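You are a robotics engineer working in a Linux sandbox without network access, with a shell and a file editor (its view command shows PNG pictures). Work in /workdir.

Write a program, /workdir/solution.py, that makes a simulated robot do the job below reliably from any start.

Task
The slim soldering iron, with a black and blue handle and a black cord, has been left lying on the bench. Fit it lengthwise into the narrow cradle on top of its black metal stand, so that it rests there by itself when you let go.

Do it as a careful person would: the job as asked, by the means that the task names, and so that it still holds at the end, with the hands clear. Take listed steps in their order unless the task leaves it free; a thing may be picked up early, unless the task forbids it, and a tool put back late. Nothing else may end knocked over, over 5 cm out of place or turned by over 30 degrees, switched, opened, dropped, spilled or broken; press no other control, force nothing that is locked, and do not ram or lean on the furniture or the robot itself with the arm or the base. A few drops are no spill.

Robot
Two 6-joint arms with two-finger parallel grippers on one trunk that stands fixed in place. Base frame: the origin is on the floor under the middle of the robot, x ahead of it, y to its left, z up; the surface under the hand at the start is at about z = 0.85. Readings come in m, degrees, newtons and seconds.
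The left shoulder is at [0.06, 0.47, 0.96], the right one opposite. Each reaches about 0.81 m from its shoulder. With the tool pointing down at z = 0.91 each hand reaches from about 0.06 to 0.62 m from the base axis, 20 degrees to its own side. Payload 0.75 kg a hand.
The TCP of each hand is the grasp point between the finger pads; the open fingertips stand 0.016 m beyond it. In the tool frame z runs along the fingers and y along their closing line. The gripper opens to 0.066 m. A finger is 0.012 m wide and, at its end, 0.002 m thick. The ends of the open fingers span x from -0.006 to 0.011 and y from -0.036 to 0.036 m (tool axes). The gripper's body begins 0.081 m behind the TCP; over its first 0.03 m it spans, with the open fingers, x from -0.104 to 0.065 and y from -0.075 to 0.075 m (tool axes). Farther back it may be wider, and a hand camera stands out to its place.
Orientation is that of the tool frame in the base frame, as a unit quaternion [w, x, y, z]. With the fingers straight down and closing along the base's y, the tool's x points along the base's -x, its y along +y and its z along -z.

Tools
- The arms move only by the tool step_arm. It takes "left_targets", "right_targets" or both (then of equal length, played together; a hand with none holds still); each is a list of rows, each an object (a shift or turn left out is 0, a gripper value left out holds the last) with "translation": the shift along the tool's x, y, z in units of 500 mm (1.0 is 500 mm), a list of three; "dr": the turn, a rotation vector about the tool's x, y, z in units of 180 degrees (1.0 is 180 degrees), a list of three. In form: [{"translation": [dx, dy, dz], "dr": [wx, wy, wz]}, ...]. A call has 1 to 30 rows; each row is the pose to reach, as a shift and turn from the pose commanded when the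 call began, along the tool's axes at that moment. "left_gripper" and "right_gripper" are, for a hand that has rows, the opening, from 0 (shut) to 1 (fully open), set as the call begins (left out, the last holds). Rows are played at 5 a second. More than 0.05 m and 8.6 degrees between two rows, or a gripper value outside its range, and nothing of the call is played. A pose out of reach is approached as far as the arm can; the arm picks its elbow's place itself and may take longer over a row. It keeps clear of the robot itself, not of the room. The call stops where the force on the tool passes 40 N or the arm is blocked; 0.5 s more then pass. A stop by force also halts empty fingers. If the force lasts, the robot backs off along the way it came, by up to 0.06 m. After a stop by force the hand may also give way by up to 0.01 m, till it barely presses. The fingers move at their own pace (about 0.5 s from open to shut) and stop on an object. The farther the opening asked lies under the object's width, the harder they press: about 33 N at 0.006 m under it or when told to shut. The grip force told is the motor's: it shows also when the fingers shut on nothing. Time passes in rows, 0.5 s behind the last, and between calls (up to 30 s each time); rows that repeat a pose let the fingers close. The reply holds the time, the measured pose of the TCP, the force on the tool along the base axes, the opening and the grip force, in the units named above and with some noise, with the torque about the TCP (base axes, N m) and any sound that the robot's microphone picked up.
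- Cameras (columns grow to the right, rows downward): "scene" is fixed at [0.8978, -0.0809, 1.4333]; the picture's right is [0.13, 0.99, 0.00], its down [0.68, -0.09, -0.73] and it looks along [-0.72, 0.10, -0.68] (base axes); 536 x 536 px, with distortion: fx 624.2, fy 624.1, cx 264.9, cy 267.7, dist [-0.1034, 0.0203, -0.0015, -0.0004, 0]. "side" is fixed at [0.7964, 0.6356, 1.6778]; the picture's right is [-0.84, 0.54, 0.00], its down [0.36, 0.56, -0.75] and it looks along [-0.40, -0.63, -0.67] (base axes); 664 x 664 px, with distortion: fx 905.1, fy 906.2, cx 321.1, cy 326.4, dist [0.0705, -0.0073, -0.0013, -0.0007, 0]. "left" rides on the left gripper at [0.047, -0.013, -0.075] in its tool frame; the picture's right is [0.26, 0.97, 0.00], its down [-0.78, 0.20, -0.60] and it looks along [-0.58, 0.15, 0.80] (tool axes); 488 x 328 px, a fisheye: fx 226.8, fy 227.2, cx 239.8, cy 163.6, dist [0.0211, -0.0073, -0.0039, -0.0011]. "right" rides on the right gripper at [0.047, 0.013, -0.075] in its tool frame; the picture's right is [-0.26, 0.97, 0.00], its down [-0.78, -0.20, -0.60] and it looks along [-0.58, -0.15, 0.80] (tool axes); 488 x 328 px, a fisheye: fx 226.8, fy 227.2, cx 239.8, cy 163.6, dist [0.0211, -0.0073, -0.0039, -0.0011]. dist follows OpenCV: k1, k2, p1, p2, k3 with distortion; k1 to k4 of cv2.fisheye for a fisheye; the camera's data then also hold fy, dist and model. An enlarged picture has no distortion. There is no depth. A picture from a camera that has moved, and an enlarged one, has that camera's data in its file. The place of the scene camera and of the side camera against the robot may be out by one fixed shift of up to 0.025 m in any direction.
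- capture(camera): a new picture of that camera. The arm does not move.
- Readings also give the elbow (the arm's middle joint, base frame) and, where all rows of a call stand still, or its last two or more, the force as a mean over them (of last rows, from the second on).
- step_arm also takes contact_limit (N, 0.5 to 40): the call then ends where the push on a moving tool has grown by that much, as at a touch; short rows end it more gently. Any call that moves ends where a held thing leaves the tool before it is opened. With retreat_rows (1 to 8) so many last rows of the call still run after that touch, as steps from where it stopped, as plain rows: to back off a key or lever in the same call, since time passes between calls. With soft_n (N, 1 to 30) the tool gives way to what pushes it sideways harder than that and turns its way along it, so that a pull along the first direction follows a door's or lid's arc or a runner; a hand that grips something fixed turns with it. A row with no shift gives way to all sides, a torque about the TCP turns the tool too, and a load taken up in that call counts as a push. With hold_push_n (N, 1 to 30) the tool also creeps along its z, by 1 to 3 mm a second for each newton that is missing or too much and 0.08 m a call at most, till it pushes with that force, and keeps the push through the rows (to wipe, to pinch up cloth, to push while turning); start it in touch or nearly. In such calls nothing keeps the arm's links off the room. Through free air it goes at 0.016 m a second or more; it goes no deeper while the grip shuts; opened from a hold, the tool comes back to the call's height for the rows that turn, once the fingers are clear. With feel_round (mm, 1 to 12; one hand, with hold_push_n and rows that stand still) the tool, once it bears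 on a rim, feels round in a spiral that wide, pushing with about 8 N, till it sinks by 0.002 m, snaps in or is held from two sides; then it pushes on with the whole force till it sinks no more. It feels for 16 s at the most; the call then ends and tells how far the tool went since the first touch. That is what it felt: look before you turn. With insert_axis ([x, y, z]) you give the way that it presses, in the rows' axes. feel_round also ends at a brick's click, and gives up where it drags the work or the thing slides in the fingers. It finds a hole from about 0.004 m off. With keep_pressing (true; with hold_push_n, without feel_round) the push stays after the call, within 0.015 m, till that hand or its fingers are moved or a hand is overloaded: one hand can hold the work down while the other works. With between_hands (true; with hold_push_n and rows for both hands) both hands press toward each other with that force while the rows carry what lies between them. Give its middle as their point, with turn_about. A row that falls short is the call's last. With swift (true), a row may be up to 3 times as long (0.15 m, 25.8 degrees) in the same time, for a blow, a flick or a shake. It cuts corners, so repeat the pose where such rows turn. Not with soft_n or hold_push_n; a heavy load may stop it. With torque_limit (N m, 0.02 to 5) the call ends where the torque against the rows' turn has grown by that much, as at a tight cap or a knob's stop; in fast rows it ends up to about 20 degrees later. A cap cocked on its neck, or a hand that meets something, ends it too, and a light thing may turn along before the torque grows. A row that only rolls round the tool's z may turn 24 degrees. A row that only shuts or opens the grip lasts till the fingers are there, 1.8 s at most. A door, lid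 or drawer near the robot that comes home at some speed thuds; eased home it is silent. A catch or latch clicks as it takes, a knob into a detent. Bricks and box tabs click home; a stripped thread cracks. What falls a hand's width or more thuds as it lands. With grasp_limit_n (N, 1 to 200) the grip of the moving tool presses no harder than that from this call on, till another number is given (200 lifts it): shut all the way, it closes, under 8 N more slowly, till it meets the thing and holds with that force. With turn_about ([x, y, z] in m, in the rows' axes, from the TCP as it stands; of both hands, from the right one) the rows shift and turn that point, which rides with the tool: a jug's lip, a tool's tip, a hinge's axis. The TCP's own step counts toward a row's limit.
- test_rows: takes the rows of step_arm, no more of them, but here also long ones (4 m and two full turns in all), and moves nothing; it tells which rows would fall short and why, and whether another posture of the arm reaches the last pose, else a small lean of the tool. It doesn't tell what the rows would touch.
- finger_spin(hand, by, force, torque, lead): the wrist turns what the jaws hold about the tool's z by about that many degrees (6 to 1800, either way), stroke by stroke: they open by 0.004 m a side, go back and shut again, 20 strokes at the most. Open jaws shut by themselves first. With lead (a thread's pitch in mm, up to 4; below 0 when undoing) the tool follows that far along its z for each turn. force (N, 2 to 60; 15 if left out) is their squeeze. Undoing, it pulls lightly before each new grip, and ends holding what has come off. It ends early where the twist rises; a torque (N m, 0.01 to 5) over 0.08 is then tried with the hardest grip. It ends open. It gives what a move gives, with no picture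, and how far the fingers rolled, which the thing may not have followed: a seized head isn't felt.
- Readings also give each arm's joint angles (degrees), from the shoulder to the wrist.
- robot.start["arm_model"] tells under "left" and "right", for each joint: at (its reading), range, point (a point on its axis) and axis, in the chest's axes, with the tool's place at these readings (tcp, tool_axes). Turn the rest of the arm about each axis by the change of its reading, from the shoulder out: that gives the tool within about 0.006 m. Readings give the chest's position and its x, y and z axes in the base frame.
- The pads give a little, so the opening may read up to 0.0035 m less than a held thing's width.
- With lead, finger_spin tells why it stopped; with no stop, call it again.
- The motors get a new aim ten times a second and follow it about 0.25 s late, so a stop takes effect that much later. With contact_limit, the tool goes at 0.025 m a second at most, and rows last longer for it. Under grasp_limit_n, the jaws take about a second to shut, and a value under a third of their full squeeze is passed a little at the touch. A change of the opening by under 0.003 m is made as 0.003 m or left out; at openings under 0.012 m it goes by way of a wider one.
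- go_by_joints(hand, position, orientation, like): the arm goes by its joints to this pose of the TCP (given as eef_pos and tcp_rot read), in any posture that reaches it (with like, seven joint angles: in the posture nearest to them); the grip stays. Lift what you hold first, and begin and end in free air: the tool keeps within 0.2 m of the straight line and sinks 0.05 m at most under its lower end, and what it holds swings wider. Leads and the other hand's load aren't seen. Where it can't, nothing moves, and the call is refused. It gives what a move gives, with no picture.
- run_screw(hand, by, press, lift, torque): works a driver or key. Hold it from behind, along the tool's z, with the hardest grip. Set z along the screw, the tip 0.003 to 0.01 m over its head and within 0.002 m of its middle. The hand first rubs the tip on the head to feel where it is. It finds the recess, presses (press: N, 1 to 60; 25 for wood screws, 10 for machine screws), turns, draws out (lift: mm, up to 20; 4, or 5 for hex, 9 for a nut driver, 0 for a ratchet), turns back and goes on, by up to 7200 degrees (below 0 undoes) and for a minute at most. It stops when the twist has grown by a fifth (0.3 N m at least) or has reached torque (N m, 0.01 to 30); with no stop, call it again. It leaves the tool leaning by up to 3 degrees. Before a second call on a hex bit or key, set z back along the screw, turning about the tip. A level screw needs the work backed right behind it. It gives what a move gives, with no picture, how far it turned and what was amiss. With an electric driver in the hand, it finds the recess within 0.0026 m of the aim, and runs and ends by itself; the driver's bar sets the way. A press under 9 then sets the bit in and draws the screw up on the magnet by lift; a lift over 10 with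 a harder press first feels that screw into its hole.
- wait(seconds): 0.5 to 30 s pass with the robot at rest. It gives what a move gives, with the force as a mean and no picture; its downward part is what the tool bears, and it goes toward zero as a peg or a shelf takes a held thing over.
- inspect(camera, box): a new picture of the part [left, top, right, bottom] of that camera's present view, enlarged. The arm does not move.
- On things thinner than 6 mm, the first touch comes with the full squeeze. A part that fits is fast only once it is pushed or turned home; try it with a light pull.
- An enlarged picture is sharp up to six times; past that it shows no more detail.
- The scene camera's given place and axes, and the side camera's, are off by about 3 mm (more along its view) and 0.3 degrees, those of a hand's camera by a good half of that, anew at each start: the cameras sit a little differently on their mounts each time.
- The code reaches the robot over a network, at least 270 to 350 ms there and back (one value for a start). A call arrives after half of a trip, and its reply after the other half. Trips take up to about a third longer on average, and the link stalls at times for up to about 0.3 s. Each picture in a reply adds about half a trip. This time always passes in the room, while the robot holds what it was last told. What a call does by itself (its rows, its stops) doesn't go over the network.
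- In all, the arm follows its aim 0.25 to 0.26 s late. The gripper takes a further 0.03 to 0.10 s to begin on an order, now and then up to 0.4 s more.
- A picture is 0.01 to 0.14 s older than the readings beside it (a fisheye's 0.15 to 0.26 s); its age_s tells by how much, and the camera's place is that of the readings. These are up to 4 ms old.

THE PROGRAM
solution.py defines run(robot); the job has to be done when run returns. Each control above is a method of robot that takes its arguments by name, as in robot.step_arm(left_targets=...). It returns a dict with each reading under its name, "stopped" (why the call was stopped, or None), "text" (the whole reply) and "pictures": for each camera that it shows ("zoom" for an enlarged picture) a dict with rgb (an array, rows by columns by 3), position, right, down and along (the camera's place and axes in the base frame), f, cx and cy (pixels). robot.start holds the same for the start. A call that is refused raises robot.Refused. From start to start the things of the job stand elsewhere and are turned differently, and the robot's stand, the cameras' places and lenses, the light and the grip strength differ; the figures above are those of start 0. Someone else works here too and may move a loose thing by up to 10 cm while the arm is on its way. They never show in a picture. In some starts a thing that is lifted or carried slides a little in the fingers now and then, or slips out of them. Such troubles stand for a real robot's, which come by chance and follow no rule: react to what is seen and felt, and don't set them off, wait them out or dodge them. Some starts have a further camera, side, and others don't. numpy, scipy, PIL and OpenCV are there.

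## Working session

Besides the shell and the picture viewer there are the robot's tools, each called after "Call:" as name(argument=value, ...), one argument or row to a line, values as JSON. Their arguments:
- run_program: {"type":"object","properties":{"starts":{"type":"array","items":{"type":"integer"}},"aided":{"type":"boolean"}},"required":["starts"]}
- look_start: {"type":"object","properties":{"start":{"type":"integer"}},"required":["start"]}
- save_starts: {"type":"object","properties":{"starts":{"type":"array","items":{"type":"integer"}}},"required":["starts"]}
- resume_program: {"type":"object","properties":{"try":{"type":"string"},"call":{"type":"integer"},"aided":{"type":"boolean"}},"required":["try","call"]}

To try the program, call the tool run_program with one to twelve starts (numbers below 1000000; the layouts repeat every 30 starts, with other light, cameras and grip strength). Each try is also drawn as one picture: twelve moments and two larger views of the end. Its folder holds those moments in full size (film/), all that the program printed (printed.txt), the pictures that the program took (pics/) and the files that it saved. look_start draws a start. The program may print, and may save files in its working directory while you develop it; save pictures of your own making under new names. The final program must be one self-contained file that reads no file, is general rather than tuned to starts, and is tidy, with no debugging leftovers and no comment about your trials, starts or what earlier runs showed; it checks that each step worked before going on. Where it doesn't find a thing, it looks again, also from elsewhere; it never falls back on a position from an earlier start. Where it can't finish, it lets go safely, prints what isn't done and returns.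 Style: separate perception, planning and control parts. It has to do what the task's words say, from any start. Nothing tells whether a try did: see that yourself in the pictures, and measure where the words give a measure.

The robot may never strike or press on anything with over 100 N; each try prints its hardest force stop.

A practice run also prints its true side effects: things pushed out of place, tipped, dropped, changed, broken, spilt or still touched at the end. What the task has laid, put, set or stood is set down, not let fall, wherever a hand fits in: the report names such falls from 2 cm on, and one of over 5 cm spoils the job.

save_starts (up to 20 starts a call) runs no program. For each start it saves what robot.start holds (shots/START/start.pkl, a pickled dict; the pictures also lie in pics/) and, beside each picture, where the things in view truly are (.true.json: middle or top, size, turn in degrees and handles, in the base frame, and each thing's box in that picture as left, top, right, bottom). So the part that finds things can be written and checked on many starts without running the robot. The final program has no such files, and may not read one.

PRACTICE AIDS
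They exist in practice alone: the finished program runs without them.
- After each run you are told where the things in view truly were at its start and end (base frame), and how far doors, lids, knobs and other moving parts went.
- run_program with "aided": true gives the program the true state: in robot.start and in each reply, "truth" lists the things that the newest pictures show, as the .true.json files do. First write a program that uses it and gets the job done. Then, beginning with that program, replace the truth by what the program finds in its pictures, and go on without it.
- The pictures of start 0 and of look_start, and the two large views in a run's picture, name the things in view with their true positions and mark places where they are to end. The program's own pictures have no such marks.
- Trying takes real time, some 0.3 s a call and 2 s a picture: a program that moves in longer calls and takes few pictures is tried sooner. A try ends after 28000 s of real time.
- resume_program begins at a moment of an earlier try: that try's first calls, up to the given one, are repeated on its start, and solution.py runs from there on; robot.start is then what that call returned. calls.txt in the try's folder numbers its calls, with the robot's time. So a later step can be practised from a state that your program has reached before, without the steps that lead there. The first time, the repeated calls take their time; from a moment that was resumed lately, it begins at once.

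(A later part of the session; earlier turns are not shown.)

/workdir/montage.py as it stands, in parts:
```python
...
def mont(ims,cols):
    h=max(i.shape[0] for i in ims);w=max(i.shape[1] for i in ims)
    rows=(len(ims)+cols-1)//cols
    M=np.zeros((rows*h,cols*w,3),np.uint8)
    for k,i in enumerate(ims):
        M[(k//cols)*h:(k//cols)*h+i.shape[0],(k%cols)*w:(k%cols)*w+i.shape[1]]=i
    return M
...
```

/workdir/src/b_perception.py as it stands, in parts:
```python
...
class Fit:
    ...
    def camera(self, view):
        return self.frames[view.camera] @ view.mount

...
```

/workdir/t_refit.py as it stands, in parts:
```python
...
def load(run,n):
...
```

```bash
cd /workdir; cat runs/010_start7/log.txt | cut -c1-200 | awk '/PLAN/{n++} n>=2' | tail -n 75; echo; head -n 70 runs/010_start0/log.txt | cut -c1-200 | grep -v "^ fit"
```

```text
       r go7 [-35.3 -72.   -0.7] 1.6 off [ 3.5 -3.5 -2.3] 0.4 F[5 6 3] el 87 wr 23
 fit12 c41 t67 sc.ir=0.89/0.98 si.ir=0.85/0.00 ri.ir=0.98/0.10
     iron [426.  -43.2 885.7] y-134.6 t0.1 err [  0.1 -17.1  -0. ][-1.1  1.9  3.1] w 13.7 station -28.0 y 1.4 depth -0.4 pitch 37.2 skew -0.1 TRUE [423.3 -29.7 887.7] y-135.0 t-6.0
       r go1 [ -3.2   3.  -13.1] 0.5 off [1.  1.4 6.5] 0.4 F[3 2 6] el 87 wr 26
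       r go1 [-1.  -1.4 -6.5] 0.4 off [-1.7  0.1 -1.5] 0.3 F[3 2 6] el 88 wr 26
       r go1 [  1.7  -0.1 -14.5] 0.3 off [ 0.4 -1.1  1.8] 0.3 F[-2 -3  6] el 88 wr 28
> let_go c44
       r go1 [ 0.  0. 30.] 0.0 off [-2.   1.9 -0.2] 0.3 F[ 3  3 -9] el 87 wr 25
       r go1 [-17.3 -17.   31.8] 0.0 off [-1.4  2.3  0.1] 0.4 F[11 15 -5] el 91 wr 24
       r go20 [-138.1 -294.9  116.9] 39.7 off [ 0.1 -2.7  0.4] 0.5 F[9 7 0] el 112 wr 5
> survey c48
 fit13 c50 t88 sc.st=0.90/0.69 sc.irx0.00/0.00 si.st=0.73/0.62 si.irx0.00/0.00
     iron [423.  -41.1 858.4] y-135.2 t0.1
     seat -109.2 y[-192.  -147.5] z[-34.8 -34.9] sd[6.1 6.  1.5] stand [ 482.6 -150.1  850. ] y-89.9 t0.0 TRUE -129.9 y[-249.  -183.8] z-34.3 st-90
 fit14 c52 t88 sc.st=0.90/0.72 sc.irx0.00/0.00 si.st=0.73/0.61 si.irx0.00/0.00
     iron [423.  -41.1 858.4] y-135.2 t0.1
     seat -109.2 y[-192.  -147.5] z[-34.8 -34.9] sd[6.1 6.  1.5] stand [ 482.7 -150.2  850. ] y-89.9 t0.0 TRUE -129.9 y[-249.  -183.8] z-34.3 st-90
 fit15 c55 t88 sc.ir=0.92/0.85
 fit16 c55 t88 sc.irx0.42/0.35
 fit17 c59 t88 sc.st=0.90/0.71 sc.ir=0.90/0.88 si.st=0.73/0.65 si.ir=0.97/0.92
PLAN ('right', 'cost 0.6 f1 p16 r-5', False) 0.1s
       r go21 [ 166.4  305.7 -111.1] 16.8 off [ 0.6  2.3 -1.4] 0.8 F[-16 -20  -4] el 56 wr 20
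 fit18 c63 t104 sc.ir=0.91/0.97 si.ir=0.96/0.64 ri.ir=0.88/0.53
     iron [458.3 -18.8 858.1] y-146.1 t-0.2 err [  2.7 -20.4   3.9][-1.   0.4  3.6] w 65.9 station -9.0 y 4.4 depth -72.0 pitch 16.9 skew 0.3 TRUE [456.2  -6.1 860.7] y-146.0 t-6.0
PLAN ('right', 'cost 0.6 f1 p16 r-5', False) 0.1s
> pick c63
       r go1 [  2.6   8.7 -34.6] 1.6 off [2.  0.1 1.4] 0.9 F[2 4 6] el 57 wr 20
 fit19 c67 t109 sc.ir=0.89/0.99 si.ir=0.93/0.61 ri.ir=0.92/0.27
     iron [458.5 -19.  858.3] y-146.1 t-0.1 err [  1.4 -19.5   3.6][-0.4  0.4  3.7] w 27.7 station -6.9 y -1.8 depth -36.4 pitch 17.0 skew 0.3 TRUE [456.2  -6.1 860.7] y-146.0 t-6.0
       r go1 [  5.8   6.3 -19.4] 1.4 off [-1.7 -1.4 -2.4] 0.7 F[-18 -21  -2] el 53 wr 20
       r go1 [1.7 1.4 2.4] 0.7 off [0.8 1.1 3.9] 0.5 F[4 2 1] el 52 wr 21
       r go1 [-0.8 -1.1 -3.9] 0.5 off [-1.  -0.7 -2.3] 0.3 F[7 8 1] el 53 wr 21
 fit20 c73 t117 sc.ir=0.85/1.00 si.ir=0.90/0.00 ri.ir=0.98/0.43
     iron [458.4 -19.1 858.6] y-146.0 t-0.1 err [  1.  -18.1   2.4][-0.6  0.2  3.8] w 27.7 station -6.6 y -2.3 depth -11.7 pitch 15.8 skew -0.1 TRUE [456.2  -6.1 860.7] y-146.0 t-6.0
       r go1 [ 2.9  1.  -3.9] 0.2 off [ 0.3  2.  -0.4] 0.1 F[-6 -8  2] el 51 wr 21
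       r go1 [-0.3 -2.   0.4] 0.1 off [-0.5 -0.5 -1.1] 0.8 F[ 0  0 -3] el 51 wr 20
       r go1 [  0.5   0.5 -14.9] 0.8 off [ 1.2 -1.   7.1] 0.7 F[6 7 3] el 54 wr 20
       r go1 [ 0.   0.  -6.1] 0.0 off [ 0.1 -0.1  5.8] 0.8 F[ 9 12 15] el 56 wr 20
       r go1 [ 0.  0. 32.] 0.0 off [ -0.7  -0.5 -13. ] 1.2 F[ 9 11 -5] el 52 wr 20
       r go1 [ 0.7  0.5 13. ] 1.2 off [-0.8 -0.5 -6.8] 0.5 F[14 17 -5] el 53 wr 20
 fit21 c83 t134 sc.ir=0.92/1.00 si.ir=0.86/0.00 ri.ir=0.95/0.63
     iron [459.4 -20.3 884.1] y-145.6 t5.0 err [  0.6 -17.8   1.1][-1.2  1.1  3.5] w 14.0 station -6.2 y 1.1 depth 2.7 pitch 21.4 skew -0.1 TRUE [457.1  -7.2 888.5] y-146.0 t-9.0
> seat c83
       r go14 [  20.9 -128.6   57.5] 56.4 off [-1.1 -0.4  3.9] 0.9 F[19 13 -3] el 73 wr -60
 fit22 c87 t141 sc.st=0.81/0.78 sc.ir=0.83/0.94 si.st=0.71/0.51 si.ir=0.67/0.79 ri.st=0.98/0.71 ri.ir=0.69/0.81
     iron [ 483.6 -152.2  943.7] y-92.1 t4.5 err [  2.9 -18.1  -0.7][-1.9 -1.2  4.1] w 14.0 station -7.0 y 1.2 depth 2.4 pitch 25.9 skew 1.9
     seat 2.8 y[0.4 2.1] z[51.9 48.4] sd[0.2 0.2 0.3] stand [ 482.5 -149.5  850. ] y-89.9 t0.0 TRUE 3.4 y[-0.1  1.4] z51.7 st-90
       r go1 [ -1.    0.8 -23.3] 5.1 off [ 1.4 -0.   4. ] 0.7 F[3 2 6] el 77 wr -68
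       r go1 [-1.4  0.  -4. ] 0.7 off [-0.8 -0.5 -1.5] 0.5 F[9 4 2] el 78 wr -68
 fit23 c92 t148 sc.st=0.85/0.73 sc.ir=0.65/0.86 si.st=0.74/0.59 si.ir=0.78/0.88 ri.st=0.86/0.60 ri.ir=0.79/0.56
     iron [ 481.2 -150.5  918.1] y-89.8 t0.0 err [  2.3 -17.1  -2. ][-1.7 -1.2  4.2] w 14.0 station -7.4 y 1.0 depth 3.1 pitch 26.3 skew 1.7
     seat 1.1 y[-1.2 -1.3] z[24.8 24.7] sd[0.2 0.2 0.3] stand [ 482.5 -149.4  850. ] y-89.9 t-0.1 TRUE 1.3 y[-1. -1.] z24.7 st-90
       r go1 [  1.2   0.1 -16.7] 0.1 off [0.8 1.  1.1] 0.3 F[4 1 6] el 79 wr -70
 fit24 c96 t153 sc.st=0.77/0.74 sc.ir=0.64/0.89 si.st=0.71/0.63 si.ir=0.75/0.79 ri.st=0.66/0.53 ri.ir=0.82/0.62
     iron [ 482.6 -149.4  902.1] y-89.4 t0.9 err [  2.  -16.4  -1.8][-1.7 -1.5  4.3] w 14.0 station -8.4 y 1.4 depth 2.3 pitch 27.2 skew 1.5
     seat -0.1 y[ 0.3 -0.2] z[9.1 8.4] sd[0.2 0.2 0.3] stand [ 482.6 -149.5  850. ] y-89.9 t-0.1 TRUE 0.3 y[ 0.1 -0.7] z8.7 st-90
       r go1 [ -0.   -1.3 -10.2] 1.1 off [ 0.3 -0.5  1.7] 0.7 F[12  7  5] el 81 wr -72
 fit25 c100 t158 sc.st=0.78/0.65 sc.ir=0.65/0.79 si.st=0.74/0.59 si.ir=0.67/0.75 ri.st=0.79/0.72 ri.ir=0.86/0.71
     iron [ 482.7 -150.1  894.1] y-90.4 t-0.4 err [  1.5 -17.1  -1.3][-1.6 -1.2  4.4] w 14.0 station -6.9 y 1.0 depth 2.3 pitch 27.5 skew 1.8
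     seat 0.7 y[0.1 0.5] z[0.7 1. ] sd[0.2 0.2 0.3] stand [ 482.5 -149.4  850. ] y-89.9 t-0.0 TRUE 1.3 y[0. 0.] z0.7 st-90
> let_go c100
       r go1 [ 0.  0. 30.] 0.0 off [-0.7 -0.6 -3.2] 0.1 F[  1   0 -10] el 79 wr -70
       r go1 [ -0.3 -18.7  35.4] 0.0 off [-1.1  1.1  0.4] 0.3 F[ 1  2 -9] el 78 wr -69
       r go17 [-201.1 -170.1   82.2] 66.9 off [-1.4  2.6  4.3] 0.9 F[11  7  4] el 110 wr 7
> survey c104
 fit26 c106 t173 sc.st=0.71/0.66 sc.irx0.21/0.40 si.st=0.61/0.58 si.irx0.34/0.13
     iron [ 482.7 -150.1  894.1] y-90.4 t-0.4
     seat 3.7 y[-3.8 -9.8] z[0.9 0.7] sd[6.1 6.1 6. ] stand [ 489.5 -147.3  850.1] y-98.2 t-0.6 TRUE -3.5 y[-0.8  1.5] z1.7 st-98
 fit27 c108 t173 sc.st=0.74/0.67 sc.irx0.20/0.39 si.st=0.63/0.59 si.irx0.33/0.13
     iron [ 482.7 -150.1  894.1] y-90.4 t-0.4
     seat 3.8 y[-3.9 -9.9] z[0.9 0.7] sd[6.1 6.1 6. ] stand [ 489.6 -147.3  850.1] y-98.2 t-0.6 TRUE -3.5 y[-0.8  1.5] z1.7 st-98
 fit28 c111 t173 sc.ir=0.91/0.85
 fit29 c111 t173 sc.ir=0.51/0.14
 fit30 c111 t173 sc.irx0.14/0.13
 fit31 c115 t173 sc.st=0.84/0.65 sc.ir=0.95/0.85 si.st=0.70/0.72 si.ir=0.80/0.83

> do c0
       r go13 [  17.8 -214.3  -38.6] 30.8 off [-0.7 -1.  -0.6] 0.6 F[9 8 5] el 112 wr -1
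       l go13 [-50.9 212.    1.1] 30.9 off [-1.   0.8 -1.5] 0.5 F[10 -7  4] el 112 wr -0
> survey c2
PLAN ('left', 'cost 0.3 f1 p-16 r5', '[394.3   6.9 858.5] y-135.0 t0.0') 2.7s
  !! call 14 step_arm None ['left hand out of reach, approached as far as the arm can: row 3 (row 3: joint 6 at its end (1 is at the shoulder); short by 0.012 m and 6.0 degrees)']
SETBACK the left hand fell short
       l go35 [ 182.  -290.9 -109.1] 175.7 off [-16.7  32.4   9.3] 19.7 F[-14  16  -4] el 66 wr 175
> recover c14
> let_go c14
       l go1 [ 0.  0. 30.] 0.0 off [-1.1 -0.9 -2. ] 0.7 F[ 1 -1 -7] el 62 wr 174
       l go1 [-9.1  2.8 38.8] 0.0 off [1.4 2.5 0.7] 0.3 F[ 1 -1 -8] el 58 wr 174
  !! call 18 step_arm None ['left hand out of reach, approached as far as the arm can: row 4 (row 4: joint 6 at its end (1 is at the shoulder); short by 0.007 m and 4.0 degrees)']
  !! call 19 step_arm None ['left hand out of reach, approached as far as the arm can: row 1 (row 1: joint 6 at its end (1 is at the shoulder); short by 0.006 m and 5.0 degrees)']
SETBACK the left hand fell short
       l go39 [-156.3  253.6   33.7] 156.2 off [ 156.1 -251.4  -30.5] 157.9 F[ 0 -1 -6] el 58 wr 175
  !! call 20 step_arm None ['left hand out of reach, approached as far as the arm can: row 4 (row 4: joint 6 at its end (1 is at the shoulder); short by 0.007 m and 5.0 degrees)']
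  !! call 21 step_arm None ['left hand out of reach, approached as far as the arm can: row 1 (row 1: joint 6 at its end (1 is at the shoulder); short by 0.007 m and 5.0 degrees)']
SETBACK the left hand fell short
       l go39 [-156.1  251.4   30.5] 157.9 off [ 158.5 -249.   -28.4] 158.6 F[-1  2 -8] el 58 wr 175
  !! call 22 step_arm None ['left hand out of reach, approached as far as the arm can: row 4 (row 4: joint 6 at its end (1 is at the shoulder); short by 0.008 m and 5.0 degrees)']
  !! call 23 step_arm None ['left hand out of reach, approached as far as the arm can: row 1 (row 1: joint 6 at its end (1 is at the shoulder); short by 0.007 m and 5.0 degrees)']
SETBACK the left hand fell short
       l go38 [-158.5  249.    28.4] 158.6 off [ 160.5 -247.4  -23.9] 159.2 F[-4  3 -8] el 57 wr 175
> survey c23
     iron [501.7  28.6 858.4] y-34.4 t-0.1
     seat -131.9 y[240.9 177.2] z[-35.3 -35.2] sd[0.3 0.3 0.5] stand [ 484.2 -103.3  850. ] y-89.8 t0.0 TRUE -130.9 y[244.5 179.3] z-34.3 st-90
     iron [501.7  28.6 858.4] y-34.4 t-0.1
     seat -131.9 y[240.9 177.2] z[-35.4 -35.2] sd[0.3 0.3 0.5] stand [ 484.2 -103.3  850. ] y-89.8 t0.0 TRUE -130.9 y[244.5 179.3] z-34.3 st-90
PLAN ('left', 'cost 0.3 f1 p-16 r5', '[394.2   6.7 858.5] y-135.0 t0.0') 3.5s
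  !! call 28 step_arm None ['left hand out of reach, approached as far as the arm can: row 4 (row 4: joint 6 at its end (1 is at the shoulder); short by 0.017 m and 6.0 degrees)']
  !! call 29 step_arm None ['left hand out of reach, approached as far as the arm can: row 1 (row 1: joint 6 at its end (1 is at the shoulder); short by 0.002 m and 6.0 degrees)']
  !! call 30 step_arm None ['left hand out of reach, approached as far as the arm can: row 1 (row 1: joint 6 at its end (1 is at the shoulder); short by 0.002 m and 6.0 degrees)']
SETBACK the left hand fell short
       l go66 [ 20.2 -42.7 -86.9] 16.8 off [-17.3  45.6  90.6] 16.0 F[-3  2 -2] el 57 wr 175
> recover c30
> let_go c30
       l go1 [ 0.  0. 30.] 0.0 off [-1.4  2.1 10.5] 0.7 F[-17  17 -10] el 48 wr 175
       l go1 [-8.9  4.5 38.7] 0.0 off [-0.3  1.   3.5] 0.8 F[-11  12 -12] el 40 wr 174
  !! call 34 step_arm None ['left hand out of reach, approached as far as the arm can: row 4 (row 4: joint 6 at its end (1 is at the shoulder); short by 0.008 m and 5.0 degrees)']
  !! call 35 step_arm None ['left hand out of reach, approached as far as the arm can: row 1 (row 1: joint 6 at its end (1 is at the shoulder); short by 0.007 m and 5.0 degrees)']
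SETBACK the left hand fell short
       l go38 [-153.   236.9  -62.8] 160.2 off [ 153.8 -236.    58.5] 160.9 F[ 2 -3 -1] el 41 wr 175
  !! call 36 step_arm None ['left hand out of reach, approached as far as the arm can: row 4 (row 4: joint 6 at its end (1 is at the shoulder); short by 0.007 m and 5.0 degrees)']
  !! call 37 step_arm None ['left hand out of reach, approached as far as the arm can: row 1 (row 1: joint 6 at its end (1 is at the shoulder); short by 0.007 m and 5.0 degrees)']
SETBACK the left hand fell short
       l go38 [-153.8  236.   -58.5] 160.9 off [ 155.6 -234.    59. ] 161.4 F[-1 -1 -3] el 41 wr 175
  !! call 38 step_arm None ['left hand out of reach, approached as far as the arm can: row 4 (row 4: joint 6 at its end (1 is at the shoulder); short by 0.007 m and 5.0 degrees)']
  !! call 39 step_arm None ['left hand out of reach, approached as far as the arm can: row 1 (row 1: joint 6 at its end (1 is at the shoulder); short by 0.007 m and 5.0 degrees)']
SETBACK the left hand fell short
       l go38 [-155.6  234.   -59. ] 161.4 off [ 158.1 -230.2   67.3] 162.2 F[-13  12 -13] el 40 wr 175
> survey c39
     iron [501.7  28.6 858.4] y-34.5 t-0.2
     seat -131.9 y[240.7 177. ] z[-35.4 -35.2] sd[0.3 0.3 0.5] stand [ 484.2 -103.3  850. ] y-89.8 t0.0 TRUE -130.9 y[244.5 179.3] z-34.3 st-90
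     iron [501.7  28.6 858.4] y-34.5 t-0.1
     seat -131.9 y[240.7 177. ] z[-35.4 -35.2] sd[0.3 0.3 0.5] stand [ 484.2 -103.3  850. ] y-89.8 t0.0 TRUE -130.9 y[244.5 179.3] z-34.3 st-90
PLAN ('left', 'cost 0.3 f1 p-16 r5', '[394.2   6.7 858.5] y-135.0 t0.0') 3.3s
  !! call 44 step_arm None ['left hand out of reach, approached as far as the arm can: row 4 (row 4: joint 6 at its end (1 is at the shoulder); short by 0.003 m and 6.0 degrees)']
  !! call 45 step_arm None ['left hand out of reach, approached as far as the arm can: row 1 (row 1: joint 6 at its end (1 is at the shoulder); short by 0.003 m and 6.0 degrees)']
  !! call 46 step_arm None ['left hand out of reach, approached as far as the arm can: row 1 (row 1: joint 6 at its end (1 is at the shoulder); short by 0.003 m and 6.0 degrees)']
```

```bash
cd /workdir; cat > t_pics.py <<'E'
from t_refit import *
run=sorted(glob.glob('runs/'+sys.argv[1]+'*'))[-1][5:]; ims=[]
for a in sys.argv[2:]:
    n,cam=a.split(':'); S,Pr,op,fr,tr,views=load(run,int(n))
    for v in views:
        if v.camera[:2]==cam:
            k=480/v.width; im=cv2.resize(v.picture['rgb'][:,:,::-1],None,fx=k,fy=k,interpolation=cv2.INTER_AREA); cv2.putText(im,a,(4,18),0,.6,(0,255,255),2); ims.append(im)
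cv2.imwrite('view/pics.png',mont(ims,min(4,len(ims))))
E
head -n 32 runs/010_start7/log.txt | cut -c1-180| tail -n 22; ls runs/010_start7/pics | grep png | tr '\n' ' '; python3 t_pics.py 010_start7 12:sc 12:si 13:sc 13:si 25:sc 25:si 26:sc 26:si
```

```text
 fit7 c12 t9 sc.st=0.92/0.71 sc.ir=0.92/0.91 si.st=0.73/0.64 si.ir=0.97/0.95
PLAN ('right', 'cost 1.3 f1 p24 r-0', False) 0.1s
       r go23 [ 163.4  348.  -113.5] 28.0 off [ 1.9  1.8 -8.1] 1.1 F[-14 -21  -2] el 58 wr 9
 fit8 c16 t25 sc.ir=0.93/0.98 si.ir=0.97/0.88 ri.ir=0.85/0.80
     iron [462.3  27.7 858.2] y-135.2 t-0.4 err [  4.1 -20.1   0.3][-0.5  0.4  3.6] w 65.9 station 9.4 y 16.1 depth -58.6 pitch 22.3 skew 3.5 TRUE [460.3  40.3 860.1] y-135.0 t-4.0
PLAN ('right', 'cost 0.6 f1 p36 r0', '[422.7 -40.  858.5] y-135.0 t0.0') 3.4s
> pick c16
       r go1 [  8.2  32.6 -27.6] 14.1 off [-1.2 -0.3 -0.6] 0.6 F[-1 -1  5] el 66 wr 22
 fit9 c20 t33 sc.ir=0.88/0.88 si.ir=0.97/0.33 ri.ir=0.79/0.57
     iron [462.4  27.5 858.2] y-135.2 t-0.4 err [  2.4 -17.8   0.5][-1.5  2.   3.2] w 28.1 station -18.7 y -3.7 depth -33.2 pitch 33.6 skew -0.1 TRUE [460.3  40.3 860.1] y-135.0 t-
       r go1 [ 17.2  12.  -13. ] 2.4 off [1.6 0.2 1.3] 0.5 F[ -9 -14   2] el 62 wr 22
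       r go1 [-1.6 -0.2 -1.3] 0.5 off [-2.5 -0.9 -5.5] 0.5 F[ 5  8 -2] el 63 wr 21
       r go1 [2.5 0.9 5.5] 0.5 off [-0.3  1.4  1.7] 0.2 F[-5 -7 -5] el 62 wr 22
 fit10 c26 t42 sc.ir=0.76/0.99 si.ir=0.95/0.03 ri.ir=0.96/0.03
     iron [462.5  27.6 858.4] y-135.2 t-0.4 err [  1.6 -17.3  -0.4][-0.2  0.8  3.2] w 28.1 station -34.5 y -2.3 depth -20.0 pitch 37.9 skew 0.1 TRUE [460.3  40.3 860.1] y-135.0 t-4
       r go1 [ 4.7  1.6 -7. ] 1.9 off [ 1.7 -0.7  2.3] 0.5 F[-15 -21   1] el 58 wr 20
       r go1 [-1.7  0.7 -2.3] 0.5 off [-1.3  0.   0.1] 0.3 F[7 8 1] el 58 wr 21
       r go1 [ 1.3 -0.  -0.1] 0.3 off [-0.6 -0.5  0.3] 0.5 F[-6 -7 -2] el 58 wr 20
       r go1 [  0.6   0.5 -16.3] 0.5 off [1.7 1.5 6.6] 1.0 F[ 2  5 12] el 59 wr 20
       r go1 [ 0.   0.  -5.6] 0.0 off [0.4 0.6 5.6] 0.3 F[-6 -7 13] el 59 wr 20
       r go1 [ 0.  0. 32.] 0.0 off [  1.8  -3.  -15.4] 1.5 F[  1   2 -10] el 56 wr 19
       r go1 [-1.8  3.  15.4] 1.5 off [-1.   0.4 -0.7] 0.3 F[18 27 -4] el 56 wr 20
000_left.png 000_right.png 000_scene.png 000_side.png 004_scene.png 005_side.png 006_zoom.png 007_scene.png 008_side.png 009_zoom.png 010_zoom.png 011_zoom.png 012_zoom.png 013_zoom.png 016_zoom.png 017_zoom.png 018_right.png 021_zoom.png 022_zoom.png 023_right.png 028_zoom.png 029_zoom.png 030_right.png 042_zoom.png 043_zoom.png 044_right.png 047_zoom.png 048_zoom.png 049_right.png 060_zoom.png 061_zoom.png 062_zoom.png 063_zoom.png 064_scene.png 065_side.png 066_zoom.png 067_zoom.png 068_zoom.png 069_zoom.png 070_zoom.png 073_zoom.png 074_zoom.png 075_right.png 077_zoom.png 078_zoom.png 080_right.png 085_zoom.png 086_zoom.png 087_right.png 097_zoom.png 098_zoom.png 099_right.png 102_zoom.png 103_zoom.png 104_right.png 107_zoom.png 108_zoom.png 110_right.png 112_zoom.png 113_zoom.png 114_right.png 117_zoom.png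 118_zoom.png 119_right.png 125_zoom.png 126_zoom.png 127_zoom.png 128_zoom.png 130_scene.png 131_side.png 132_zoom.png 133_zoom.png 134_zoom.png 135_zoom.png 136_zoom.png 
```

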